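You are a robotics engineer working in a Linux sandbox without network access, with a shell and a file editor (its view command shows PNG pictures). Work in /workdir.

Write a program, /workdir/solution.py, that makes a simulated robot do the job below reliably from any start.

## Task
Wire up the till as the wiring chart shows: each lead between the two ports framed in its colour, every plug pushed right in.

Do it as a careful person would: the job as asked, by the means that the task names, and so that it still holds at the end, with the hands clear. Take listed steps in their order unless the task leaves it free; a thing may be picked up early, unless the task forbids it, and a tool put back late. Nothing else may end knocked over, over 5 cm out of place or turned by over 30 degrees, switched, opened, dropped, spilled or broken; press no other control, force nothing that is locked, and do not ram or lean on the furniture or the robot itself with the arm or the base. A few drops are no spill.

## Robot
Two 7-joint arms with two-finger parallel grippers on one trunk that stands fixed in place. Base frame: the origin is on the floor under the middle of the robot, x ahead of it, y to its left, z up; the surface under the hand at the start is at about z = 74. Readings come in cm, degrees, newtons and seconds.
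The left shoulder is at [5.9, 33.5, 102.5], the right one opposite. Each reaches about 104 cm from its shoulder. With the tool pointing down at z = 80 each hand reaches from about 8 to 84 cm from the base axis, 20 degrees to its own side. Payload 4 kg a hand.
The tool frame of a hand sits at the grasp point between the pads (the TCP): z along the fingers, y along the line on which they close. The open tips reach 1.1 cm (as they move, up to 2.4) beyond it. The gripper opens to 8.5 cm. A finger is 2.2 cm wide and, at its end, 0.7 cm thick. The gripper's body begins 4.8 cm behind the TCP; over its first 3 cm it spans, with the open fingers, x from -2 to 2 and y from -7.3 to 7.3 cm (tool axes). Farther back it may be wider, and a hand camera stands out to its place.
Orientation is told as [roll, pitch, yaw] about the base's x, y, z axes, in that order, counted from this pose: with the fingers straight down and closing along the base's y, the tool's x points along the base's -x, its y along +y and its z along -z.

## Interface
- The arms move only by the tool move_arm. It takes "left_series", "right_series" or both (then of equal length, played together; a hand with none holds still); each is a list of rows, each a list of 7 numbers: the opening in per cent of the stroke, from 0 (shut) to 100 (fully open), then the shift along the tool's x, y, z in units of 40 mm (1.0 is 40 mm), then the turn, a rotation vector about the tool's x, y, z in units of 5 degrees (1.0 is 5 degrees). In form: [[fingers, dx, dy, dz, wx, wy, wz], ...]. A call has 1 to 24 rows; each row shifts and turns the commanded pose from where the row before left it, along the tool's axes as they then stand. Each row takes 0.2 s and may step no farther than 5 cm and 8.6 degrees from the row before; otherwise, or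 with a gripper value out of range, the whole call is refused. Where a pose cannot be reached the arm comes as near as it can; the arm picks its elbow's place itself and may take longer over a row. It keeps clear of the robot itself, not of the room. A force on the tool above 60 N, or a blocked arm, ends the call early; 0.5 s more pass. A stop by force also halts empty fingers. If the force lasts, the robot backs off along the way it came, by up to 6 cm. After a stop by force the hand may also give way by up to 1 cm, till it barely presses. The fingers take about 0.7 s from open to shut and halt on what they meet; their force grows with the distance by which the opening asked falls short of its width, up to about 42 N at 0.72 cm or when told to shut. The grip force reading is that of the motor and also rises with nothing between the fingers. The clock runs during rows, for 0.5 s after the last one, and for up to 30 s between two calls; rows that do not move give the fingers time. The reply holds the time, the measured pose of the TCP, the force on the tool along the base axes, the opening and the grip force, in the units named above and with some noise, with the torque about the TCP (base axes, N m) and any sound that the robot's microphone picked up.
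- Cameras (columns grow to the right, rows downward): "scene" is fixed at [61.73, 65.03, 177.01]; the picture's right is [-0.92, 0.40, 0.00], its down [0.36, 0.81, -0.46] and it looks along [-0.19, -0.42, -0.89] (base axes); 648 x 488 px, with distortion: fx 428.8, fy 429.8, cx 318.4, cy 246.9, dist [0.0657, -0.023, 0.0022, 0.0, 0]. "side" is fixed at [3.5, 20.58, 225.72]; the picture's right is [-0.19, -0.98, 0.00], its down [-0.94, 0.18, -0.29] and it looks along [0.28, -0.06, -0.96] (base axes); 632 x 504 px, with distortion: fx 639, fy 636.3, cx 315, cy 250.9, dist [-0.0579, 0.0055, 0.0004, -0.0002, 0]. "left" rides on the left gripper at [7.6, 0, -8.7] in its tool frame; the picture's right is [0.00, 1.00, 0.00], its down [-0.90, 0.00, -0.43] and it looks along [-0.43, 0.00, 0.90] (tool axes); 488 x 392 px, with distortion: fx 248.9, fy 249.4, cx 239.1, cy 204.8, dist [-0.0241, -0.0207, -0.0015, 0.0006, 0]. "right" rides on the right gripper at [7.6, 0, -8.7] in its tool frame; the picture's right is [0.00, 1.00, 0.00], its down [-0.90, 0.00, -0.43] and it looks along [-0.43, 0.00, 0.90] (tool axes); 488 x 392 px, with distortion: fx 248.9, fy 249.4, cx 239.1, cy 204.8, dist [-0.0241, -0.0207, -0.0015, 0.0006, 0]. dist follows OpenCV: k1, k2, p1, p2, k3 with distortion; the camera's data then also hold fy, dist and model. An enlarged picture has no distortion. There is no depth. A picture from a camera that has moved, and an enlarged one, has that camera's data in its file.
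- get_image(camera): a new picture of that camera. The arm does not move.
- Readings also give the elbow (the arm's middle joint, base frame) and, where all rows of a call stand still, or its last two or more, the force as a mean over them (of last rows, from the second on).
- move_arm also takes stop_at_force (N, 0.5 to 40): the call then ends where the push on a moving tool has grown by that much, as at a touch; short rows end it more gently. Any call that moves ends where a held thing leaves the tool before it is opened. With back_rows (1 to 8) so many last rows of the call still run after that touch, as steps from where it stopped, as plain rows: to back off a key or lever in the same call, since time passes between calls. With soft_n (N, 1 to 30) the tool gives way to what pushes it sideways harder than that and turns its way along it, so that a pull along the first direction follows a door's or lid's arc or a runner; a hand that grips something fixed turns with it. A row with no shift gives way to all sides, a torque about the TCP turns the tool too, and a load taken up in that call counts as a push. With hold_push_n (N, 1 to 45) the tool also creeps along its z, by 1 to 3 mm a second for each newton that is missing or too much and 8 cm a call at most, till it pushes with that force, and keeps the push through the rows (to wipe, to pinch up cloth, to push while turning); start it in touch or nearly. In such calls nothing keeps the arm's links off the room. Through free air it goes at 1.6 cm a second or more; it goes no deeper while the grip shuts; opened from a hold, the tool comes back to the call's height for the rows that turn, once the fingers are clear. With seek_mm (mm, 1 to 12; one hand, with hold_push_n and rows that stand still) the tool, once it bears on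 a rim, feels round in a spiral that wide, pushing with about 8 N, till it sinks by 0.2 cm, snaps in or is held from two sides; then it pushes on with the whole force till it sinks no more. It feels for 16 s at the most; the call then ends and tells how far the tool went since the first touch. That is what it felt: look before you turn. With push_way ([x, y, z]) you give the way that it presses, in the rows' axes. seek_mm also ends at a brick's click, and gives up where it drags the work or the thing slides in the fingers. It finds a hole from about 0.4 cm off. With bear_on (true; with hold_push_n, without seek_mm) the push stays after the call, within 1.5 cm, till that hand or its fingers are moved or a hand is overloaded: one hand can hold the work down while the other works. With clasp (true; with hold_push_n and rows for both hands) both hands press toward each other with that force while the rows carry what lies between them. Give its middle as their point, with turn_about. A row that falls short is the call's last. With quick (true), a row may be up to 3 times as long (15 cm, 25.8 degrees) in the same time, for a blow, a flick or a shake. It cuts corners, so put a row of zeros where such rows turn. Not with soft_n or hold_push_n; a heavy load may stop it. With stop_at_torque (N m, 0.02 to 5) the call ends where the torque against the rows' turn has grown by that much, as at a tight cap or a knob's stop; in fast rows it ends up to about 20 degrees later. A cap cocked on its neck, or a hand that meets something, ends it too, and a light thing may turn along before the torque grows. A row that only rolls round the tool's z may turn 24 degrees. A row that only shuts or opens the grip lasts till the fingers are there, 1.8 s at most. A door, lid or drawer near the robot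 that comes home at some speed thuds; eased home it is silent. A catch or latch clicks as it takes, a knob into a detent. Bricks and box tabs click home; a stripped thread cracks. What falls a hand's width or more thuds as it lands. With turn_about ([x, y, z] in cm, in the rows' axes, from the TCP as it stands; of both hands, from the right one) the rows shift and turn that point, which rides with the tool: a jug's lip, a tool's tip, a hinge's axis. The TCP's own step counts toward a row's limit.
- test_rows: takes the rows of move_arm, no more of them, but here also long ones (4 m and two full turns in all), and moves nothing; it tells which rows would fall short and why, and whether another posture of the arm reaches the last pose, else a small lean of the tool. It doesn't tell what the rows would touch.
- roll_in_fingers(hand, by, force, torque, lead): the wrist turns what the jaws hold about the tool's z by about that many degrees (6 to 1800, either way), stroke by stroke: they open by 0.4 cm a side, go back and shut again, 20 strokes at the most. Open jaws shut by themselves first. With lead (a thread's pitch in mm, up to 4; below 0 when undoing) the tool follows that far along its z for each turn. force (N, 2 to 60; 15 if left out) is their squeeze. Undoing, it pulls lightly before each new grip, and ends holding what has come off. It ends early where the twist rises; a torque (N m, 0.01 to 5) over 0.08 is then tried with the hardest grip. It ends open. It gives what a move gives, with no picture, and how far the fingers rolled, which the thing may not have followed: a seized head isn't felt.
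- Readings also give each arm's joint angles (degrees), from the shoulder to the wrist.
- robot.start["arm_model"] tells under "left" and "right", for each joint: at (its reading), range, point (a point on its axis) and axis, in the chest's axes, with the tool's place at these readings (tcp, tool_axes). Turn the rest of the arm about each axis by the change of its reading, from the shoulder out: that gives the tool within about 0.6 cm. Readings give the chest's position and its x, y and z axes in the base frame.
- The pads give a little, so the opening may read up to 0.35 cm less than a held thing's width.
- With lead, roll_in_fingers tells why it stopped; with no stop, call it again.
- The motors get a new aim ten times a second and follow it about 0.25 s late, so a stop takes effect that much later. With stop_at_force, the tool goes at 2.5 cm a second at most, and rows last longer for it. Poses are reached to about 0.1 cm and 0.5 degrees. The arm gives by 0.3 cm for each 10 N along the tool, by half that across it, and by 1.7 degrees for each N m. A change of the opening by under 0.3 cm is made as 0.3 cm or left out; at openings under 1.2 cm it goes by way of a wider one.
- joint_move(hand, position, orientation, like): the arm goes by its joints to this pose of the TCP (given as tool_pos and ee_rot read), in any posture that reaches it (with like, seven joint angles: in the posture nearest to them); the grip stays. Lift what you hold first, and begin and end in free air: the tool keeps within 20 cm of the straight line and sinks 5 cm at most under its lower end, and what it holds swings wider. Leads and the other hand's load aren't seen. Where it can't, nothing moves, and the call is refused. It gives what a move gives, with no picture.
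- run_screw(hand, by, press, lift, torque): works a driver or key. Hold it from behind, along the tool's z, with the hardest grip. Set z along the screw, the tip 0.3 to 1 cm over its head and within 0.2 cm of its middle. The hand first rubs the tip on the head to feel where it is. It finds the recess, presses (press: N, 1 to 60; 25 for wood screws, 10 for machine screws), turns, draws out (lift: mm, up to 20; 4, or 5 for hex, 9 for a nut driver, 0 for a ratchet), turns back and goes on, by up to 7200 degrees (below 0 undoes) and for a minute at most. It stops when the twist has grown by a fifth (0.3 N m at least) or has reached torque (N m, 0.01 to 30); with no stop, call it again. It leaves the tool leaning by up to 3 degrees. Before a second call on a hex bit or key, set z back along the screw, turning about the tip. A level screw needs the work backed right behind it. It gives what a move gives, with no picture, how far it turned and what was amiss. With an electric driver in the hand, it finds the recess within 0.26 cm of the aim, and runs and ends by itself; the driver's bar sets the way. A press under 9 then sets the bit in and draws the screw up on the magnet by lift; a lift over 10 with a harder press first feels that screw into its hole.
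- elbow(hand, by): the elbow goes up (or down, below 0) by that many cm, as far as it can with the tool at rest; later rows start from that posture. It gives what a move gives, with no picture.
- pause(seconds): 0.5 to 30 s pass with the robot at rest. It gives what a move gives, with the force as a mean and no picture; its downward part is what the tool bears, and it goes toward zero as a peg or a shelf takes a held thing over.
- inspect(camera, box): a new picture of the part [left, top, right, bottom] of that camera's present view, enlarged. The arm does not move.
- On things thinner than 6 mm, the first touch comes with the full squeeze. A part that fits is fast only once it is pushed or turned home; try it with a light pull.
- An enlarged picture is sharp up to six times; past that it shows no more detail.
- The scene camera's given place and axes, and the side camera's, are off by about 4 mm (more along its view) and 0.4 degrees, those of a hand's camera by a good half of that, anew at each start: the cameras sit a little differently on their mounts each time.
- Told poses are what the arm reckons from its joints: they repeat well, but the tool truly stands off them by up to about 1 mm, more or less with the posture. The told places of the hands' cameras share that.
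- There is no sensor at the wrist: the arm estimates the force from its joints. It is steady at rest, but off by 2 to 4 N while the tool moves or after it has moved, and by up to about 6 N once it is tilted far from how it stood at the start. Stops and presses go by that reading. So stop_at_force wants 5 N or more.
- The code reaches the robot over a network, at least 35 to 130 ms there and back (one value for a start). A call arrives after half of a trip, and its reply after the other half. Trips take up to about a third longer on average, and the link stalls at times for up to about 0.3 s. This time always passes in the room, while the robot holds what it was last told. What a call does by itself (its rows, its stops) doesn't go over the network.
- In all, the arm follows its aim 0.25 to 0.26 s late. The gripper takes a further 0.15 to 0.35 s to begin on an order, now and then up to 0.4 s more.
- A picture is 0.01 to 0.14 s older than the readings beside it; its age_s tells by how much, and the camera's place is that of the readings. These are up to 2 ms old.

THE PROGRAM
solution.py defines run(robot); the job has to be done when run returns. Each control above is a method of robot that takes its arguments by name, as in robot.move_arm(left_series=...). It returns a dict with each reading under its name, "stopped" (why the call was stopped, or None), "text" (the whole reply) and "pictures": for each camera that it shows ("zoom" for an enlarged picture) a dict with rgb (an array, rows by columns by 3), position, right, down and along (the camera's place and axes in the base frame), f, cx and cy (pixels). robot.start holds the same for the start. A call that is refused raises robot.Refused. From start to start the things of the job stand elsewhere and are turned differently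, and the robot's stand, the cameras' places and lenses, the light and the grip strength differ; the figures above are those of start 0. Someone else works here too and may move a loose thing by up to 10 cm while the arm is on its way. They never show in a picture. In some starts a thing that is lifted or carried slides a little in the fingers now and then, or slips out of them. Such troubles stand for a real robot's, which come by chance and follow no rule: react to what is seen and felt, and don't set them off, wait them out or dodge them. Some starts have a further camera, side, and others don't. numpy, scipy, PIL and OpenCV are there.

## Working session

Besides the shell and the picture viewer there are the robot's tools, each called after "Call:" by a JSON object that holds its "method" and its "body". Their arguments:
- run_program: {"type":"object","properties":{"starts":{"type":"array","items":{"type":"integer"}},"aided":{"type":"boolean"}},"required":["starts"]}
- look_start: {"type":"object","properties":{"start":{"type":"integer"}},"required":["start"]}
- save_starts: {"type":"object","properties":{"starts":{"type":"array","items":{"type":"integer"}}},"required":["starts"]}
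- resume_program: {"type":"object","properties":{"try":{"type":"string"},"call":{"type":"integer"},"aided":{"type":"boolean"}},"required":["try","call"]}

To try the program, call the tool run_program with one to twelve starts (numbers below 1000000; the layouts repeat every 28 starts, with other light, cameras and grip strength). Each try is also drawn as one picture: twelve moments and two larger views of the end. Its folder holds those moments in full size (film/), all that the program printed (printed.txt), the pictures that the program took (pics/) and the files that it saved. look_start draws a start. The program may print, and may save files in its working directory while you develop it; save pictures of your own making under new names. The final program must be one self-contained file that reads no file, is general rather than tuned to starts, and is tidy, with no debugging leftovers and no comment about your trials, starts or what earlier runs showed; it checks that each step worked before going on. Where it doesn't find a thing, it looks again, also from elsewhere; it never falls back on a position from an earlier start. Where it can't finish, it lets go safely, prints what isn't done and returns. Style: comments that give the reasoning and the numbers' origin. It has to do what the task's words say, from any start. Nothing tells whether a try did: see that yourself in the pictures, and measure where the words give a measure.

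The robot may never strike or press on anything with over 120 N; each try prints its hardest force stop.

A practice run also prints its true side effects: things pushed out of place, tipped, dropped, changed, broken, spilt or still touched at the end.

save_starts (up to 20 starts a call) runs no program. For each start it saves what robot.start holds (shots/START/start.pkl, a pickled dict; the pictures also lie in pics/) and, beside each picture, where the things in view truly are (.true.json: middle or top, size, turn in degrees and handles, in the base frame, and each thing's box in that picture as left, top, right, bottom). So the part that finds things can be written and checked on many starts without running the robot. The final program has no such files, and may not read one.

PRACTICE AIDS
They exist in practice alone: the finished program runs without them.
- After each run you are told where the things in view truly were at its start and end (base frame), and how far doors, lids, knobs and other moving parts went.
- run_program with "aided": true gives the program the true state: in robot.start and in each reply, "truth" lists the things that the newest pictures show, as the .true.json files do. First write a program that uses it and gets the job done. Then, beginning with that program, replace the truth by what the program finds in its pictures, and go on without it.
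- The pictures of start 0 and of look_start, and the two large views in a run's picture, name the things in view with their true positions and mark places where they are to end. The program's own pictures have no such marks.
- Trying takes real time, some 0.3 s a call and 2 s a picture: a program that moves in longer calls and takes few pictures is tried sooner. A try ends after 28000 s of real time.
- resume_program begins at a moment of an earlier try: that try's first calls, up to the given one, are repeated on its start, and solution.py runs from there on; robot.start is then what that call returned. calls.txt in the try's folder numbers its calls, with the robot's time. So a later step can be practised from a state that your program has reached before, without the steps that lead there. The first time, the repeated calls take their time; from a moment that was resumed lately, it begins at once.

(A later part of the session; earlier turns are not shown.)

```bash
cd /workdir; cat src/c_job.py
```

```text
# ---------------------------------------------------------------- the job

# Leaning forward, the hand's body and camera keep clear of the devices while the fingers
# still cover most of a plug's side.
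PITCH = -12.0
TIP_REACH = 2.46   # of the finger tips beyond the TCP when nearly shut, felt on the table
GRIP_AT = 2.3      # from a plug's front to the middle of the pads
STAND_OFF = 3.5    # from here the socket shows between the fingers, just over the plug's tip
FINGER_ROW = 230   # below this row of a hand's picture the fingers get in the way
TRAVEL = 13.0      # height of the TCP over the table that clears every cord and seated plug


@dataclass(eq=False)
class Port:
    colour: str
    pose: np.ndarray
    seated: bool = False
    tries: int = 0


@dataclass(eq=False)
class Plug:
    colour: str
    pose: np.ndarray
    score: float
    blocked: float = 0.0


def tip_drop(pitch):
    """How far the lowest corner of the fingers is under the TCP."""
    return TIP_REACH * np.cos(np.radians(pitch)) + PAD * abs(np.sin(np.radians(pitch)))


def grip_pose(plug, kind, pitch, back=GRIP_AT):
    """The tool's pose for holding a level plug, the tips 0.12 cm short of its underside."""
    rise = tip_drop(pitch) + 0.12 - kind.height / 2
    lean = rise * np.tan(np.radians(pitch))
    return Tool.at(plug[:3] + rise * UP + (lean - back) * heading(plug[5]), pitch, plug[5])


def carried(pose, before, after):
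    """Where a thing gets to that rides with the tool."""
    turn = after.axes @ before.axes.T
    angles = Rotation.from_matrix(turn @ turned(*pose[3:])).as_euler('xyz', degrees=True)
    return np.r_[after.place + turn @ (pose[:3] - before.place), angles]


@dataclass
class Hold:
    """A plug in the fingers: its pose, and the tool's at the same moment."""
    colour: str
    plug: np.ndarray
    tool: Tool

    def plug_at(self, tool):
        return carried(self.plug, self.tool, tool)

    def tool_for(self, plug):
        turn = turned(*plug[3:]) @ turned(*self.plug[3:]).T
        return Tool(plug[:3] + turn @ (self.tool.place - self.plug[:3]), turn @ self.tool.axes)


def backed(pose, by, up=0.0):
    """The pose drawn back along its own heading, and raised."""
    return pose + np.r_[up * UP - by * heading(pose[5]), 0, 0, 0]


def finger_clutter(view, masks, colour, pose, back):
    """The share of the room that the fingers need which cords or other plugs take up.

    That room is a strip on each side of the plug, and the plug's own top.
    """
    kind = KINDS[colour]
    others = np.max([masks[c] for c in masks if c != colour], axis=0)
    own = np.zeros(others.shape, np.uint8)
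    corners = np.r_[plug_corners(kind), flat((-BODY - SLEEVE, kind.tip), (0,))]
    grown = corners[:, None] + 0.45 * np.r_[np.eye(3), -np.eye(3)]
    cv2.fillConvexPoly(own, cv2.convexHull(view.project(placed(pose, grown.reshape(-1, 3))).astype(np.int32)), 1)
    anything = np.maximum(others, masks[colour]) * (own == 0)
    along = np.arange(-back - 1.3, -back + 1.31, 0.1)
    aside = kind.width / 2 + np.arange(0.2, 1.31, 0.1)
    strips = [flat(along, side * aside) + (0.2 - kind.height / 2) * UP for side in (1, -1)]
    shares = [np.mean(read(anything, view.project(placed(pose, strip))) > 0.45) for strip in strips]
    # White is left out on top, as a plug's sheen can pass for it; a white cord shows in the strips.
    top = flat(along[along > -BODY], np.linspace(-0.3, 0.3, 5) * kind.width) + kind.height / 2 * UP
    over = np.max([masks[c] for c in masks if c not in (colour, 'white')], axis=0)
    return sum(shares) + np.mean(read(over, view.project(placed(pose, top))) > 0.5)


class Job:
    def __init__(self, robot):
        self.robot = robot
        self.hands = [Hand(robot, 'right'), Hand(robot, 'left')]
        self.ports = []
        self.face = self.first_guess_of_faces()
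        self.middle = 0.0

    # ------------------------------------------------------------ getting about

    def other(self, hand):
        return self.hands[1 - self.hands.index(hand)]

    def make_room(self, hand, y):
        """Keep the other hand 28 cm off: each is 15 cm wide, and the forearms splay."""
        other = self.other(hand)
        if (other.tool.place[1] - y) * other.side < 28:
            self.travel(other, self.lookout(other, y + other.side * 30))

    def path_to(self, hand, target):
        """Up, across and down, so that the fingers pass over everything."""
        high = hand.table + TRAVEL
        return [tool.shifted((high - tool.place[2]) * UP) for tool in (hand.aim, target) if tool.place[2] < high - 0.5
                and np.linalg.norm((target.place - hand.aim.place)[:2]) > 2.0] + [target]

    def travel(self, hand, target):
        """Bring an empty hand to a pose in free air, by way of its home posture if need be."""
        if not hand.reaches(*self.path_to(hand, target)):
            self.go_home(hand)
        hand.move(*self.path_to(hand, target), rest=1)

    def go_home(self, hand):
        """The home pose is 30 cm over the table, higher than the till's screen."""
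        home = Tool.at([45, hand.side * 24, hand.table + 32], 0, 0)
        if hand.tool.place[2] < home.place[2] - 6:
            try:
                hand.move(hand.aim.shifted((home.place[2] - 4 - hand.aim.place[2]) * UP))
            except Trouble:
                if hand.tool.place[2] < hand.table + 20:
                    raise
        if not hand.swing(home, HOME_JOINTS):
            hand.move(home)

    def lookout(self, hand, y=None, back=0.0):
        """A pose from which the camera looks down on the 30 cm of table before the devices."""
        camera = np.array([np.clip(self.face - 20 - back, 37, 50),
                           self.middle + hand.side * 23 if y is None else y, hand.table + 33])
        # The part of the picture that the fingers leave free is centred 10 degrees off the tool's z.
        pitch = 10.0 - np.degrees(np.arctan2(self.face - 13 - back - camera[0], 33))
        tool = Tool.at(camera, pitch, 0)
        return tool.shifted(-tool.axes @ hand.mount)

    # ------------------------------------------------------------ finding the ports

    def first_guess_of_faces(self):
        """The x at which the light table gives way to the dark devices, straight before each camera."""
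        edges = []
        for hand in self.hands:
            view = View(hand.lens)
            x, y = np.meshgrid(np.arange(40.0, 85.0, 0.5), view.origin[1] + np.arange(-8.0, 8.0))
            light = read(view.rgb[..., 0], view.project(np.stack([x, y, 0 * x + hand.table], -1)))
            dark = ndimage.maximum_filter1d(light, 5, axis=1) < 0.5 * hand.white[0]
            edges += [x[0, row.argmax()] - 1.0 for row in dark if row.any()]
        return float(np.median(edges)) if edges else 60.0

    def check_camera(self, hand):
        """Measure where the camera really sits, with bare table behind the finger tips."""
        hand.open_to(STROKE * CHECK_OPENING / 100)
        for y, pitch in ((22, 15), (28, 20), (16, 25), (34, 10)):
            self.travel(hand, Tool.at([max(self.face - 14, 38), hand.side * y, hand.table + 18], pitch, 0))
            view = hand.zoom(hand.tool.place + 1.3 * hand.tool.axes[:, 2], 3)
            error = camera_error(view, view.tool.pose(), hand.gap)
            note('camera', hand.name, error, view=view)
            if error is not None:
                hand.mount_error = error
                return

    def port_lookout(self, hand, x, y):
        """A pose with the ports at (x, y) in the middle of the picture, 30 cm off."""
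        return Tool.at([max(x - 9.5, 41), y, hand.table + 20.5], -15, 0)

    def read_port(self, hand, pose, colour=None):
        """Colour and exact pose of the port near `pose`, from an enlarged picture; None if there is none."""
        view = hand.zoom(pose[:3], 5)
        pose, share = fit_port(view, pose, None, (1, 1, 0.5, 0, 0, 10), search=(0.9, 0.6))
        found = frame_colour(view, pose, hand.white)
        note('port', found, pose, share, view=view)
        return (found, pose) if share > 0.75 and colour in (None, found) else None

    def scan_ports(self, hand, x, y, tried):
        """Add the ports that show from one place; returns their heights."""
        self.make_room(hand, y)
        self.travel(hand, self.port_lookout(hand, x, y))
        view = hand.look()
        heights = []
        for pose, _ in find_frames(view, hand.table, table_colour(view, hand.table), (x - 9, x + 7), (y - 26, y + 26)):
            if len(self.ports) == 2 * len(KINDS) or tried <= 0:
                break
            # The keys and the top edges of the devices line up behind the ports, and score less.
            if any(abs(pose[1] - port.pose[1]) < 3.5 for port in self.ports):
                continue
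            tried -= 1
            found = self.read_port(hand, pose)
            if found and sum(port.colour == found[0] for port in self.ports) < 2:
                self.ports.append(Port(*found))
                heights.append(found[1][2])
        return heights

    def find_ports(self):
        """Look along the row of devices, and again from other places till all ten ports are known."""
        heights = {hand.name: [] for hand in self.hands}
        for ahead, out in ((0, 24), (0, 10), (0, 38), (7, 24), (-7, 24)):
            for hand in self.hands:
                if len(self.ports) < 2 * len(KINDS):
                    try:
                        heights[hand.name] += self.scan_ports(hand, self.face + ahead, hand.side * out - 2, 8)
                    except Trouble as trouble:
                        note(trouble)
        for hand in self.hands:
            if heights[hand.name]:
                hand.table = float(np.median(heights[hand.name])) - PORT_HEIGHT
        if self.ports:
            self.ports.sort(key=lambda port: port.pose[1])
            self.face = float(np.median([port.pose[0] for port in self.ports]))
            self.middle = (self.ports[0].pose[1] + self.ports[-1].pose[1]) / 2
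        note('table', [hand.table for hand in self.hands], 'face', self.face, self.middle)

    def gauge_table(self, hand):
        """Take the table's height from a port seen as closely as when plugging in.

        A frame's size gives its distance to about 0.03 cm from there, and to 0.2 cm from afar.
        """
        hand.open_to(STROKE * CHECK_OPENING / 100)
        for port in sorted(self.ports, key=lambda port: abs(port.pose[1] - self.middle - hand.side * 14))[:3]:
            kind = KINDS[port.colour]
            self.make_room(hand, port.pose[1])
            self.travel(hand, grip_pose(backed(port.pose, STAND_OFF + 1, 1.5), kind, PITCH))
            view = hand.zoom(port.pose[:3], 4)
            pose, share = fit_port(view, port.pose, kind, (1, 1, 1, 0, 0, 3))
            note('gauge', hand.name, pose, share, view=view)
            if share > 0.8:
                hand.table = pose[2] - PORT_HEIGHT
                return

    # ------------------------------------------------------------ finding the plugs

    def face_at(self, y):
        """The x of the nearest device's face."""
        places = np.array([port.pose[:2] for port in self.ports])
        return places[np.abs(np.asarray(y)[..., None] - places[:, 1]).argmin(-1), 0]

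    def plugs_in(self, hand, view, places, colours):
        """The loose plugs that a picture shows at these places."""
        masks = lead_colours(view, table_colour(view, hand.table))
        places = places[places[:, 0] < self.face_at(places[:, 1]) - 0.5]
        pixels = view.project(np.c_[places, np.full(len(places), hand.table + 0.6)])
        keep = view.shows(pixels, 8)
        if view.dist is not None:
            keep &= pixels[:, 1] < FINGER_ROW
        plugs = []
        for colour in colours:
            loose = keep.copy()
            for port in self.ports:
                if port.seated and port.colour == colour:
                    body = backed(port.pose, BODY / 2)[:3]
                    loose &= np.linalg.norm(pixels - view.project(body), axis=1) > 2.2 * view.scale(body)
            for pose, score in find_plugs(view, masks, colour, hand.table, places[loose])[:3]:
                plugs.append(Plug(colour, pose, score, finger_clutter(view, masks, colour, pose, GRIP_AT)))
        return plugs, masks

    def survey(self):
        """Find the loose plugs, looking from more places while some are missing."""
        wanted = {colour: sum(port.colour == colour and not port.seated for port in self.ports) for colour in KINDS}
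        places = np.mgrid[self.face - 35:self.face + 3:0.15, self.middle - 58:self.middle + 58:0.15].reshape(2, -1).T
        plugs = []
        for out, back in ((23, 0), (40, 0), (8, 0), (23, 10)):
            for hand in self.hands:
                y = self.middle + hand.side * out
                try:
                    self.make_room(hand, y)
                    self.travel(hand, self.lookout(hand, y, back))
                except Trouble as trouble:
                    note(trouble)
                    continue
                view = hand.look()
                plugs += self.plugs_in(hand, view, places, [c for c in wanted if wanted[c]])[0]
            found = []
            for plug in sorted(plugs, key=lambda plug: -plug.score):
                alike = [p for p in found if p.colour == plug.colour]
                middle = backed(plug.pose, BODY / 2)[:2]
                if len(alike) < wanted[plug.colour] and all(
                        np.linalg.norm(backed(p.pose, BODY / 2)[:2] - middle) > 2.0 for p in alike):
                    found.append(plug)
            if len(found) == sum(wanted.values()):
                break
        note('survey', ' '.join('%s(%.0f,%.0f,%.0f|%.1f|%.2f)' % (p.colour[0], *p.pose[[0, 1, 5]], p.score, p.blocked)
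                                for p in sorted(found, key=lambda p: p.pose[1])))
        return found

    def choose(self, plugs):
        """The plug to take next and its port, or None.

        A seated plug's cord hangs over the table before its port, so plugs that lie there go
        first, and ports with a plug before them go last.
        """
        free = [port for port in self.ports if not port.seated]

        def before(port, plug):
            ahead, aside, _ = (backed(plug.pose, BODY / 2)[:3] - port.pose[:3]) @ turned(*port.pose[3:])
            return np.clip((6 - abs(aside)) / 3, 0, 1) * np.clip((24 + ahead) / 14, 0, 1)

        choices = []
        for colour in KINDS:
            own = sorted((plug for plug in plugs if plug.colour == colour), key=lambda plug: plug.pose[1])
            ports = [port for port in free if port.colour == colour]
            if len(own) == 1:
                ports.sort(key=lambda port: abs(port.pose[1] - own[0].pose[1]))
            # Right to right and left to left, so that the lead gets no loop.
            for plug, port in zip(own, ports):
                if port.tries < 5:
                    cost = (10 * plug.blocked + 3 * port.tries
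                            + sum(before(port, p) for p in plugs if p is not plug)
                            - 0.5 * max([before(p, plug) for p in free if p is not port], default=0))
                    choices.append((cost, plug, port))
        return min(choices, key=lambda choice: choice[0])[1:] if choices else None

    # ------------------------------------------------------------ taking a plug

    def plan(self, plug, port):
        """A hand and a lean with which both the plug and its port are in reach."""
        kind = KINDS[plug.colour]
        hands = self.hands if plug.pose[1] + port.pose[1] < 0 else self.hands[::-1]
        for hand in hands:
            self.make_room(hand, max(plug.pose[1] * -hand.side, port.pose[1] * -hand.side) * -hand.side)
            for pitch in (PITCH, -4.0, -20.0):
                grip, seat = grip_pose(plug.pose, kind, pitch), grip_pose(port.pose, kind, pitch)
                over, ready = grip.shifted(6 * UP), seat.shifted(-STAND_OFF * heading(port.pose[5]))
                if hand.reaches(*self.path_to(hand, over), grip, over, ready.shifted(3 * UP), ready,
                                seat.shifted(heading(port.pose[5]))):
                    return hand, pitch
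        raise Trouble(f'no hand reaches both the {plug.colour} plug and its port')

    def close_look(self, hand, plug, pitch):
        """Hover over a plug, find its exact pose, and the place along it where the fingers have most room."""
        kind, pose = KINDS[plug.colour], plug.pose
        for _ in range(3):
            self.travel(hand, grip_pose(pose, kind, pitch).shifted(7 * UP))
            view = hand.zoom(backed(pose, BODY)[:3], 1.8)
            near = pose[:2] - BODY / 2 * heading(pose[5])[:2] + np.mgrid[-3:3:0.1, -3:3:0.1].reshape(2, -1).T
            plugs, masks = self.plugs_in(hand, view, near, [plug.colour])
            if not plugs:
                raise Trouble(f'the {plug.colour} plug is not where it was')
            found, share = fit_plug(view, masks[plug.colour], plugs[0].pose, kind, (1, 1, 0, 0, 0, 10))
            agrees = np.linalg.norm(found[:2] - pose[:2]) < 1.5 and abs(wrapped(found[5] - pose[5])) < 15
            pose = found
            if agrees:
                break
        clutter, back = min((finger_clutter(view, masks, plug.colour, pose, back) + 0.01 * abs(back - GRIP_AT), back)
                            for back in (1.7, 2.0, GRIP_AT, 2.6))
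        note('close', plug.colour, pose, share, 'clutter %.2f' % clutter, back, view=view)
        return pose, back, clutter

    def see_held(self, hand, colour, pose, slack, times=2.7):
        """The pose of the plug in the fingers, from a picture that also shows what lies ahead of it."""
        view = hand.zoom(placed(pose, [-0.7, 0.0, 0.5]), times)
        pose, share = fit_plug(view, lead_colours(view, hand.white)[colour], carried(pose, hand.tool, view.tool),
                               KINDS[colour], slack)
        return view, pose, share

    def grasp(self, hand, colour, pose, pitch, back):
        """Take the plug from above, and note where it sits in the fingers."""
        kind = KINDS[colour]
        grip = grip_pose(pose, kind, pitch, back)
        hand.move(grip.shifted(2 * UP))
        hand.move(grip, step=0.7, rest=1)
        hand.settle(grip, 0.1)
        force = hand.force
        hand.open_to(0)
        # The pads square the plug up and centre it.
        axes = hand.tool.axes
        yaw = np.degrees(np.arctan2(-axes[0, 1], axes[1, 1]))
        centred = np.r_[pose[:3] - ((pose[:3] - hand.tool.place) @ axes[:, 1]) * axes[:, 1], 0, 0, yaw]
        view, seen, share = self.see_held(hand, colour, centred, (0.5, 0.5, 0, 0, 0, 0.3))
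        note('grasp', colour, 'gap', hand.gap, force, hand.force, seen - centred, share, view=view)
        if abs(hand.gap - kind.width) > 0.15:
            raise Trouble(f'the fingers did not close on the {colour} plug alone')
        return Hold(colour, seen, view.tool)

    def let_go(self, hand, gap):
        """Take the load off the arm, open and rise straight up."""
        hand.move(hand.tool, step=0.5, rest=1, loaded=True)
        hand.open_to(gap)
        hand.move(hand.aim.shifted(6 * UP), step=1.5)

    # ------------------------------------------------------------ plugging in

    def line_up(self, hand, hold, port):
        """From the stand-off, check the plug in the fingers and measure the port beyond it."""
        kind = KINDS[hold.colour]
        expected = hold.plug_at(hand.tool)
        view, seen, share = self.see_held(hand, hold.colour, expected, (0.5, 0.5, 0, 0, 5, 0.3))
        slip = seen - hold.plug_at(view.tool)
        note('held', hand.gap, slip, share, view=view)
        prior = port.pose.copy()
        prior[2] = hand.table + PORT_HEIGHT
        pose, share = fit_port(view, prior, kind, (1, 1, 0, 0, 0, 3), part=0.55, search=(1.0, 0.6))
        free = fit_port(view, pose, kind, (1, 1, 1, 0, 0, 3), part=0.55)[0]
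        note('gap port', pose - prior, share, 'zfree %.3f' % (free[2] - pose[2]), view=view)
        if share < 0.55:
            raise Trouble(f'the {port.colour} port is not where it was')
        port.pose = pose

    def push(self, hand, hold, port, lift):
        """Push the plug at the port in small steps; True if it snapped in."""
        kind, way = KINDS[hold.colour], heading(port.pose[5])
        start = hold.tool_for(backed(port.pose, kind.tip + 0.3, lift))
        hand.move(start, step=0.8, rest=1)
        hand.settle(start, 0.04)
        note('start miss', (hand.tool.place - start.place) @ turned(*port.pose[3:]), hand.tool.turn_to(start))
        rest, advance, log = hand.force, 0.6, []
        while True:
            hand.move(hand.aim.shifted(advance * way), step=0.2, loaded=True)
            force = (rest - hand.force) @ way
            depth = (hold.plug_at(hand.tool)[:3] - port.pose[:3]) @ way
            log.append('%.2f/%.0f' % (depth, force))
            if 'snap' in hand.heard or force > 45 or depth > 4.5 or (force > 14 and depth < -0.55 * kind.tip):
                break
            advance = 0.3
        note('push', lift, ' '.join(log), hand.heard, hand.force - rest, hand.gap)
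        if depth > 0:
            # The device has slid back toward the rail.
            port.pose = backed(port.pose, -depth)
        return 'snap' in hand.heard

    def plug_in(self, hand, hold, port):
        ready = hold.tool_for(backed(port.pose, STAND_OFF))
        # Go sideways 5 cm before the foremost face on the way: the tip is up to 1.4 cm long.
        plug = hold.plug_at(hand.tool)
        lane = self.face_at(np.linspace(plug[1], port.pose[1], 20)).min() - 5.0
        lifted = hand.aim.shifted(6.5 * UP)
        hand.move(lifted, lifted.shifted([min(lane - plug[0], 0), 0, 0]),
                  ready.shifted([min(lane - port.pose[0] + STAND_OFF, 0), 0, 3]), ready.shifted(1.5 * UP), ready,
                  step=2.0, rest=1)
        for lift in (0.0, 0.1, -0.1, 0.2, -0.2):
            self.line_up(hand, hold, port)
            if self.push(hand, hold, port, lift):
                return True
            hand.move(hold.tool_for(backed(port.pose, STAND_OFF)), step=0.8, rest=1)
        return False

    def seating(self, hand, port):
        """How far the plug's body stands off the port's face, or None where no plug is there."""
        kind = KINDS[port.colour]
        view = hand.zoom(backed(port.pose, 1.0)[:3], 3)
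        pose, share = fit_port(view, port.pose, None, (1, 1, 0, 0, 0, 3), search=(0.9, 0.6))
        note('seat port', pose - port.pose, share, view=view)
        if share > 0.4:
            port.pose = pose
        plug, share = fit_plug(view, lead_colours(view, hand.white)[port.colour], port.pose, kind, (1, 1, 0, 0, 0, 3))
        note('seat plug', plug - port.pose, share, view=view)
        return (port.pose - plug)[:3] @ heading(port.pose[5]) if share > 0.4 else None

    def connect(self, plug, port):
        kind = KINDS[plug.colour]
        hand, pitch = self.plan(plug, port)
        note('==', plug.colour, hand.name, pitch, plug.pose, port.pose)
        hand.open_to(kind.width + 0.9)
        pose, back, clutter = self.close_look(hand, plug, pitch)
        try:
            hold = self.grasp(hand, plug.colour, pose, pitch, back)
            if not self.plug_in(hand, hold, port):
                spot = backed(port.pose, 12, kind.height / 2 + 0.1 - PORT_HEIGHT)
                hand.move(hold.tool_for(backed(port.pose, 12)), hold.tool_for(spot), step=1.0, loaded=True)
                raise Trouble(f'the {plug.colour} plug did not go in')
        finally:
            self.let_go(hand, kind.width + 0.9)
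        self.seating(hand, port)
        port.seated = True

    def run(self):
        for hand in self.hands:
            self.go_home(hand)
        for hand in self.hands:
            self.check_camera(hand)
        self.find_ports()
        for hand in self.hands:
            self.gauge_table(hand)
        for _ in range(16):
            if all(port.seated for port in self.ports):
                break
            choice = self.choose(self.survey())
            if choice is None:
                break
            choice[1].tries += 1
            try:
                self.connect(*choice)
            except Trouble as trouble:
                note('TROUBLE', trouble)
        for hand in self.hands:
            self.travel(hand, self.lookout(hand))
            hand.look()
        print('seated', sum(port.seated for port in self.ports), 'tries', sum(port.tries for port in self.ports))


def run(robot):
    Job(robot).run()
```

```bash
cd /workdir; ls runs | tail -20; ls runs/012_start1 | head -20; grep -E "==|TROUBLE|push|~|close|survey|seat plug" runs/012_start1/log.txt | cut -c1-260
```

```text
008_start14
008_start30
008_start43
008_start5
008_start53
008_start57
008_start6
008_start9
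009_start0
010_start1
011_start0
011_start15
012_start1
012_start10
012_start12
012_start14
012_start17
012_start22
012_start4
012_start5
calls.txt
film
film.png
log.txt
n001.jpg
n002.jpg
n003.jpg
n004.jpg
n005.jpg
n006.jpg
n007.jpg
n008.jpg
n009.jpg
n010.jpg
n011.jpg
n012.jpg
n013.jpg
n014.jpg
n015.jpg
n016.jpg
[43] survey w(51,-45,-6|1.1|0.00) w(52,-35,-6|1.1|0.00) g(36,-21,-30|0.9|0.13) r(51,-17,18|1.2|0.00) g(41,-12,-30|1.2|0.43) r(48,-7,18|1.2|0.00) y(48,4,18|1.1|0.00) y(44,12,24|1.0|0.00) b(43,20,-18|1.0|0.00) b(46,29,-18|1.1|0.01) 
[44] == white right -12.00 [ 51.14 -45.12  74.6    0.     0.    -6.  ] [ 56.35 -49.79  78.11   0.     0.     0.07] 
[48] close white [ 50.9  -45.03  74.6    0.     0.    -7.67] 1.00 clutter 0.00 2.30  #16
[63]    ~ move_arm None ['heard: snap'] 
[63] push 0.00 -0.81/2 -0.57/6 -0.38/8 -0.21/8 0.05/10 heard: snap [-10.1   3.3   2.8] 1.28 
[67] seat plug [-0.04  0.01  0.    0.    0.   -0.01] 0.93  #21
[73] survey w(52,-35,0|1.1|0.00) g(36,-21,-30|0.9|0.17) r(51,-17,18|1.2|0.00) g(41,-12,-30|1.2|0.44) r(48,-7,18|1.2|0.00) y(48,4,18|1.1|0.00) y(44,12,24|1.0|0.00) b(43,20,-18|1.0|0.00) b(46,29,-18|1.1|0.00) 
[74] == red right -12.00 [ 51.07 -16.85  74.55   0.     0.    18.  ] [ 56.31 -40.19  78.11   0.     0.     0.09] 
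[78] close red [ 51.06 -16.85  74.55   0.     0.    16.72] 1.00 clutter 0.00 2.30  #22
[98]    ~ move_arm None ['heard: snap'] 
[98] push 0.00 -1.16/0 -1.03/4 -0.85/7 -0.81/11 -0.42/10 -0.39/15 -0.31/19 -0.28/23 0.17/20 heard: snap [-19.9   0.    6.2] 1.21 
[102] seat plug [ 0.09  0.01  0.    0.    0.   -0.23] 1.00  #27
[108] survey w(52,-35,0|1.0|0.00) g(35,-20,-30|0.8|0.00) g(41,-15,-42|1.1|0.30) r(48,-7,30|1.2|0.00) y(49,4,30|1.1|0.00) y(44,12,24|1.0|0.00) b(43,20,-18|1.0|0.00) b(46,29,-18|1.1|0.01) 
[109] == white right -12.00 [ 52.5  -35.05  74.6    0.     0.     0.  ] [ 54.72 -21.5   78.04   0.     0.    -0.2 ] 
[113] close white [ 52.38 -35.02  74.6    0.     0.    -1.35] 1.00 clutter 0.00 2.30  #28
[130]    ~ move_arm None ['heard: snap'] 
[130] push 0.00 -0.75/3 -0.59/6 -0.45/9 -0.28/10 -0.02/12 heard: snap [-12.   -0.5   1.2] 1.28 
[134] seat plug [-0.03  0.02  0.    0.    0.   -0.09] 0.98  #33
[140] survey g(36,-21,-30|0.9|0.00) g(41,-15,-42|1.2|0.00) r(45,-9,72|1.1|0.00) y(49,4,30|1.1|0.00) y(44,12,24|1.0|0.00) b(43,20,-18|1.1|0.00) b(46,29,-18|1.1|0.01) 
[141] == green right -12.00 [ 36.08 -20.55  74.5    0.     0.   -30.  ] [ 56.28 -30.51  78.1    0.     0.     0.13] 
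[145] close green [ 36.21 -20.35  74.5    0.     0.   -28.  ] 0.80 clutter 0.00 2.30  #34
[163]    ~ move_arm None ['heard: snap'] 
[163] push 0.00 -0.73/6 -0.61/10 -0.49/11 -0.34/14 -0.02/14 heard: snap [-13.6  -0.5   3.7] 1.80 
[167] seat plug [ 0.14 -0.    0.    0.    0.   -0.06] 0.92  #39
[173] survey g(43,-15,-54|1.2|0.00) r(46,-10,78|1.1|0.00) y(48,3,48|1.1|0.00) y(43,13,42|1.0|0.00) b(43,20,-18|1.1|0.00) b(46,29,-18|1.1|0.00) 
[174] == blue left -12.00 [ 43.27  19.96  74.54   0.     0.   -18.  ] [54.8  -5.16 78.02  0.    0.   -0.3 ] 
[178] close blue [ 43.16  19.88  74.54   0.     0.   -18.38] 0.73 clutter 0.00 2.30  #40
[196]    ~ move_arm None ['heard: snap'] 
[196] push 0.00 -1.08/1 -1.01/5 -0.64/5 -0.57/8 -0.52/13 -0.37/15 -0.01/14 heard: snap [-13.9   3.5   4.5] 1.67 
[200] seat plug [ 0.08 -0.    0.    0.    0.    0.06] 0.94  #45
[206] survey g(43,-15,-54|1.2|0.00) r(46,-10,78|1.1|0.00) y(48,3,48|1.1|0.00) y(43,13,42|1.0|0.00) b(46,29,66|1.1|0.00) 
[207] == yellow left -12.00 [47.62  3.34 74.39  0.    0.   48.  ] [54.87  0.72 77.93  0.    0.   -0.48] 
[211] close yellow [47.82  3.56 74.39  0.    0.   47.54] 0.89 clutter 0.00 2.30  #46
[217]    ~ move_arm stopped in row 5 (left hand): the held thing left the tool; the commanded pose is now the measured one [] 
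[220] TROUBLE the left arm stopped: stopped in row 5 (left hand): the held thing left the tool; the commanded pose is now the measured one 
[226] survey g(44,-15,-48|1.2|0.00) r(47,-10,72|1.1|0.00) y(48,3,48|1.1|0.00) y(43,13,42|1.0|0.00) b(46,29,66|1.1|0.00) 
[229] == red right -12.00 [ 46.74 -10.43  74.44   0.     0.    72.  ] [ 54.76 -16.05  78.02   0.     0.    -0.35] 
[233] close red [ 46.85 -10.36  74.55   0.     0.    76.52] 0.97 clutter 0.01 1.70  #48
[260]    ~ move_arm None ['heard: snap'] 
[260] push 0.00 -1.24/4 -1.06/6 -0.84/6 -0.62/10 -0.57/15 -0.47/19 -0.16/19 0.10/20 0.99/8 0.99/13 0.99/18 1.18/19 1.28/24 1.29/29 1.48/29 1.67/33 heard: snap [-33.2  -2.    7.4] 1.21 
[264] seat plug [0.08 0.01 0.   0.   0.   0.22] 1.00  #53
[270] survey g(47,-12,-18|1.2|0.00) y(48,3,54|1.1|0.00) y(43,13,42|1.0|0.00) b(46,29,66|1.1|0.00) 
[273] == green right -12.00 [ 47.02 -12.29  74.39   0.     0.   -18.  ] [ 54.83 -10.55  77.95   0.     0.    -0.46] 
[277] close green [ 47.1  -12.26  74.5    0.     0.   -15.96] 0.80 clutter 0.00 2.30  #54
[288] TROUBLE the green port is not where it was 
[294] survey g(52,-10,12|1.1|0.00) y(50,4,72|1.1|0.00) y(43,13,60|1.1|0.00) b(46,29,66|1.1|0.00) 
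[295] == blue left -12.00 [45.55 29.11 74.54  0.    0.   66.  ] [53.83 11.93 77.9   0.    0.    1.57] 
[299] TROUBLE the blue plug is not where it was 
[305] survey g(52,-10,12|1.2|0.00) y(50,4,72|1.1|0.00) y(43,13,60|1.1|0.00) b(46,29,66|1.1|0.00) 
[306] == yellow left -12.00 [43.   12.69 74.39  0.    0.   60.  ] [56.37 26.39 78.06  0.    0.   -0.31] 
[310] close yellow [43.07 12.79 74.39  0.    0.   59.3 ] 0.80 clutter 0.00 2.30  #58
[327]    ~ move_arm None ['heard: snap'] 
[327] push 0.00 -0.79/3 -0.57/5 -0.52/10 -0.38/13 -0.28/16 0.14/14 heard: snap [-14.2  -1.3   3.9] 1.80 
[331] seat plug [0.09 0.01 0.   0.   0.   0.56] 1.00  #63
[337] survey g(50,1,0|0.7|0.33) y(53,8,54|1.1|0.00) b(46,29,66|1.1|0.00) 
[338] == blue left -12.00 [45.55 28.81 74.54  0.    0.   66.  ] [53.83 11.93 77.9   0.    0.    1.57] 
[342] TROUBLE the blue plug is not where it was 
[348] survey g(50,1,0|0.7|0.32) y(53,8,54|1.1|0.00) b(45,29,72|1.0|0.00) 
[349] == yellow left -12.00 [53.19  7.65 74.39  0.    0.   54.  ] [54.87  0.72 77.93  0.    0.   -0.48] 
[353] close yellow [53.12  7.79 74.39  0.    0.   49.95] 0.72 clutter 0.00 2.30  #64
[362] TROUBLE the yellow port is not where it was 
[368] survey y(54,2,12|1.1|0.00) g(40,7,78|1.1|0.16) b(46,29,66|1.1|0.00) 
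[371] == green right -12.00 [40.43  6.57 74.39  0.    0.   78.  ] [ 54.83 -10.55  77.95   0.     0.    -0.46] 
[375] close green [40.65  6.94 74.5   0.    0.   77.83] 0.81 clutter 0.19 1.70  #68
[388] TROUBLE the green port is not where it was 
[394] survey g(51,-6,6|1.1|0.09) y(55,2,0|1.1|0.00) b(41,22,90|1.1|0.17) 
[395] == yellow left -12.00 [54.6   1.7  74.39  0.    0.    0.  ] [54.87  0.72 77.93  0.    0.   -0.48] 
[399] close yellow [54.72  1.71 74.39  0.    0.   -1.51] 0.96 clutter 0.00 2.30  #72
[408] TROUBLE the yellow port is not where it was 
[414] survey g(51,-6,6|1.1|0.11) y(53,1,0|1.1|0.00) b(40,21,78|1.1|0.24) 
[417] == green right -12.00 [50.84 -5.78 74.5   0.    0.    6.  ] [ 54.83 -10.55  77.95   0.     0.    -0.46] 
[421] close green [51.01 -5.92 74.5   0.    0.    9.65] 0.68 clutter 0.16 2.60  #76
[451]    ~ move_arm stopped in row 2 (right hand): the arm was blocked; the commanded pose is now the measured one [] 
[454] TROUBLE the right arm stopped: stopped in row 2 (right hand): the arm was blocked; the commanded pose is now the measured one 
[460] survey g(55,-14,-36|0.9|0.22) y(54,0,0|1.1|0.00) b(36,17,102|1.0|0.16) 
[461] == blue left -12.00 [ 36.46  16.92  74.54   0.     0.   102.  ] [53.83 11.93 77.9   0.    0.    1.57] 
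[465] close blue [ 36.5   16.99  74.54   0.     0.   100.03] 0.63 clutter 0.21 1.70  #80
[496]    ~ move_arm None ['heard: snap'] 
[496] push 0.00 -1.06/1 -0.96/5 -0.62/6 -0.54/9 -0.19/8 0.37/4 0.57/5 0.95/5 1.31/5 1.55/5 1.84/7 1.98/9 2.08/13 2.22/16 2.57/13 heard: snap [-13.3   2.2   5.9] 1.72 
[500] seat plug [ 0.07 -0.01  0.    0.    0.    1.57] 0.92  #85
```

View /workdir/start0/pics/000_scene.png

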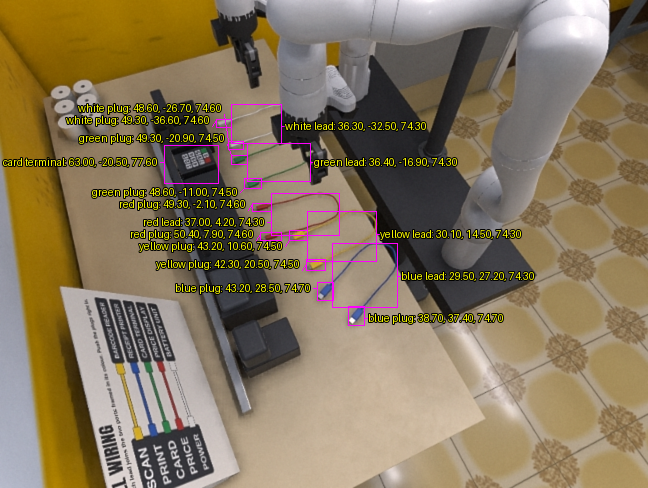

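View /workdir/runs/012_start1/film.png

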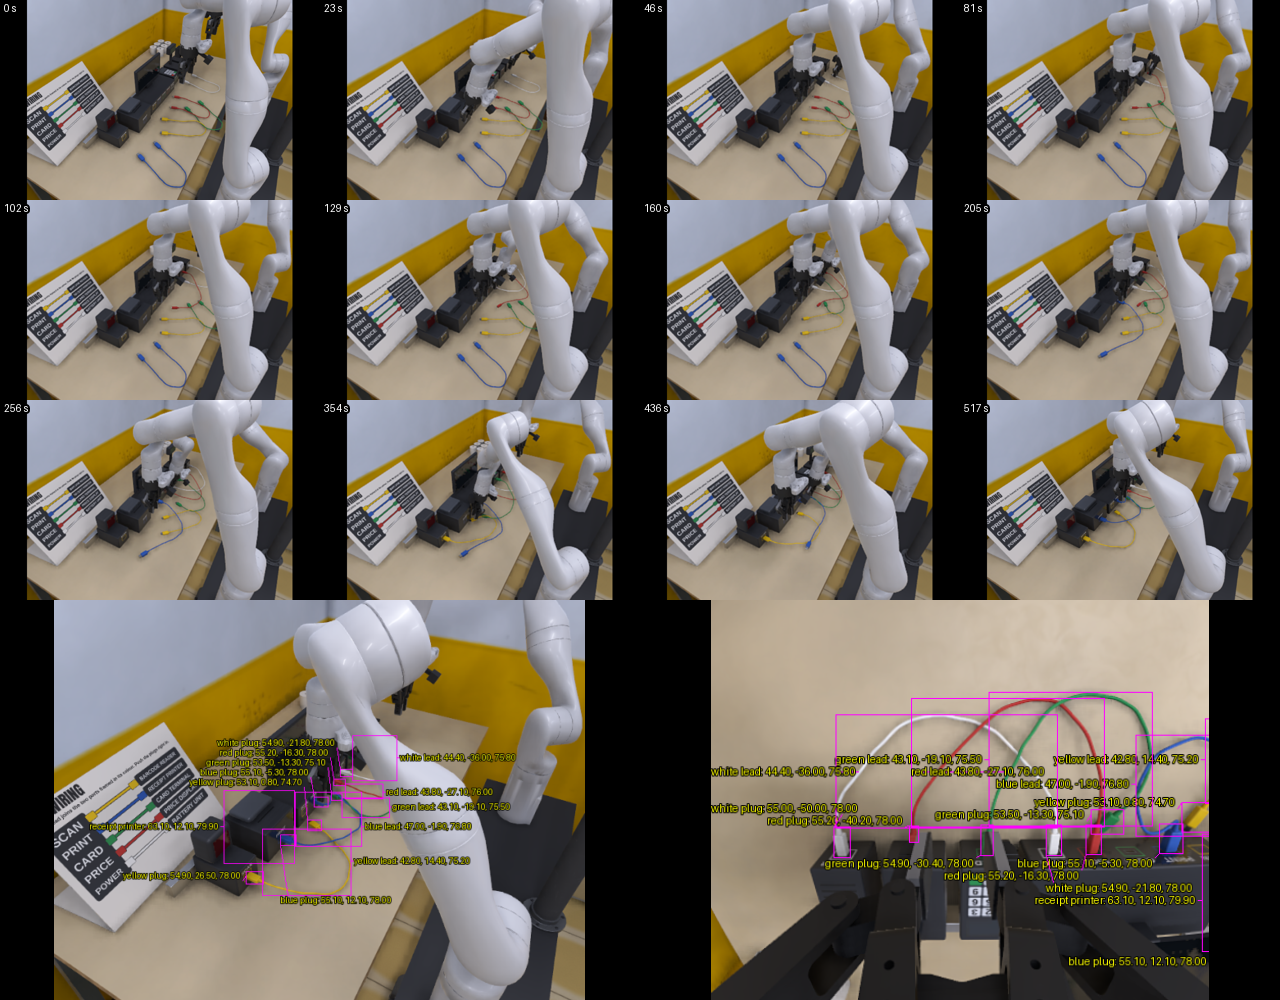

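```bash
cd /workdir; sed -n '/\[270\]/,/\[305\]/p' runs/012_start1/log.txt | cut -c1-200; ls runs/012_start1/pics | tr '\n' ' ' | cut -c1-2500
```

```text
[270] survey g(47,-12,-18|1.2|0.00) y(48,3,54|1.1|0.00) y(43,13,42|1.0|0.00) b(46,29,66|1.1|0.00) 
[273] == green right -12.00 [ 47.02 -12.29  74.39   0.     0.   -18.  ] [ 54.83 -10.55  77.95   0.     0.    -0.46] 
[277] close green [ 47.1  -12.26  74.5    0.     0.   -15.96] 0.80 clutter 0.00 2.30  #54
[283] grasp green gap 1.80 [ 2.7 -0.9  1.4] [ 2.4 -1.2  2.3] [ 0.04 -0.04 -0.05 -0.02 -0.03  0.02] 0.47  #55
[285] held 1.80 [  0.14  -0.     0.     0.   -11.51  -0.08] 0.78  #56
[285] gap port [ 0.49 -0.24  0.    0.    0.    0.2 ] 0.29 zfree -0.792  #57
[288] TROUBLE the green port is not where it was 
[294] survey g(52,-10,12|1.1|0.00) y(50,4,72|1.1|0.00) y(43,13,60|1.1|0.00) b(46,29,66|1.1|0.00) 
[295] == blue left -12.00 [45.55 29.11 74.54  0.    0.   66.  ] [53.83 11.93 77.9   0.    0.    1.57] 
[299] TROUBLE the blue plug is not where it was 
[305] survey g(52,-10,12|1.2|0.00) y(50,4,72|1.1|0.00) y(43,13,60|1.1|0.00) b(46,29,66|1.1|0.00) 
000_left.json 000_left.png 000_right.json 000_right.png 000_scene.json 000_scene.png 000_side.json 000_side.png 008_zoom.json 008_zoom.png 012_zoom.json 012_zoom.png 016_right.json 016_right.png 017_zoom.json 017_zoom.png 018_zoom.json 018_zoom.png 019_zoom.json 019_zoom.png 020_zoom.json 020_zoom.png 021_zoom.json 021_zoom.png 022_zoom.json 022_zoom.png 023_zoom.json 023_zoom.png 024_zoom.json 024_zoom.png 027_left.json 027_left.png 028_zoom.json 028_zoom.png 029_zoom.json 029_zoom.png 030_zoom.json 030_zoom.png 035_zoom.json 035_zoom.png 042_zoom.json 042_zoom.png 045_right.json 045_right.png 049_left.json 049_left.png 054_zoom.json 054_zoom.png 062_zoom.json 062_zoom.png 064_zoom.json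 064_zoom.png 077_zoom.json 077_zoom.png 081_right.json 081_right.png 084_left.json 084_left.png 090_zoom.json 090_zoom.png 097_zoom.json 097_zoom.png 100_zoom.json 100_zoom.png 119_zoom.json 119_zoom.png 122_right.json 122_right.png 126_left.json 126_left.png 131_zoom.json 131_zoom.png 137_zoom.json 137_zoom.png 140_zoom.json 140_zoom.png 156_zoom.json 156_zoom.png 159_right.json 159_right.png 162_left.json 162_left.png 168_zoom.json 168_zoom.png 175_zoom.json 175_zoom.png 177_zoom.json 177_zoom.png 193_zoom.json 193_zoom.png 196_right.json 196_right.png 200_left.json 200_left.png 205_zoom.json 205_zoom.png 209_zoom.json 209_zoom.png 212_zoom.json 212_zoom.png 229_zoom.json 229_zoom.png 232_right.json 232_right.png 236_left.json 236_left.png 241_zoom.json 241_zoom.png 246_zoom.json 246_zoom.png 254_right.json 254_right.png 257_left.json 257_left.png 265_zoom.json 265_zoom.png 271_zoom.json 271_zoom.png 274_zoom.json 274_zoom.png 298_zoom.json 298_zoom.png 302_right.json 302_right.png 305_left.json 305_left.png 312_zoom.json 312_zoom.png 319_zoom.json 319_zoom.png 321_zoom.json 321_zoom.png 327_right.json 327_right.png 330_left.json 330_left.png 336_zoom.json 336_zoom.png 339_right.json 339_right.png 342_left.json 342_left.png 347_zoom.json 347_zoom.png 351_zoom.json 351_zoom.png 354_zoom.json 354_zoom.png 369_zoom.json 369_zoom.png 373_right.json 373_right.png 376_left.json 376_left.png 381_zoom.json 381_zoom.png 384_right.json 384_right.png 387_left.json 387_left.png 392_zoom.json 392_zoom.png 397_zoom.json 397_zoom.png 399_zoom.json 399_zoom.png 405_right.json 405_right.png 408_left.json 408_left.png 416_zoom.json 416_zoom.png 424_zoom.json 424_zoom.png 426_zoom.json 426_zoom.png 433_right.json 433_right.png 436_left.json 436_left.png 441_zoom.json 441_zoom.png 445_zoom.
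```

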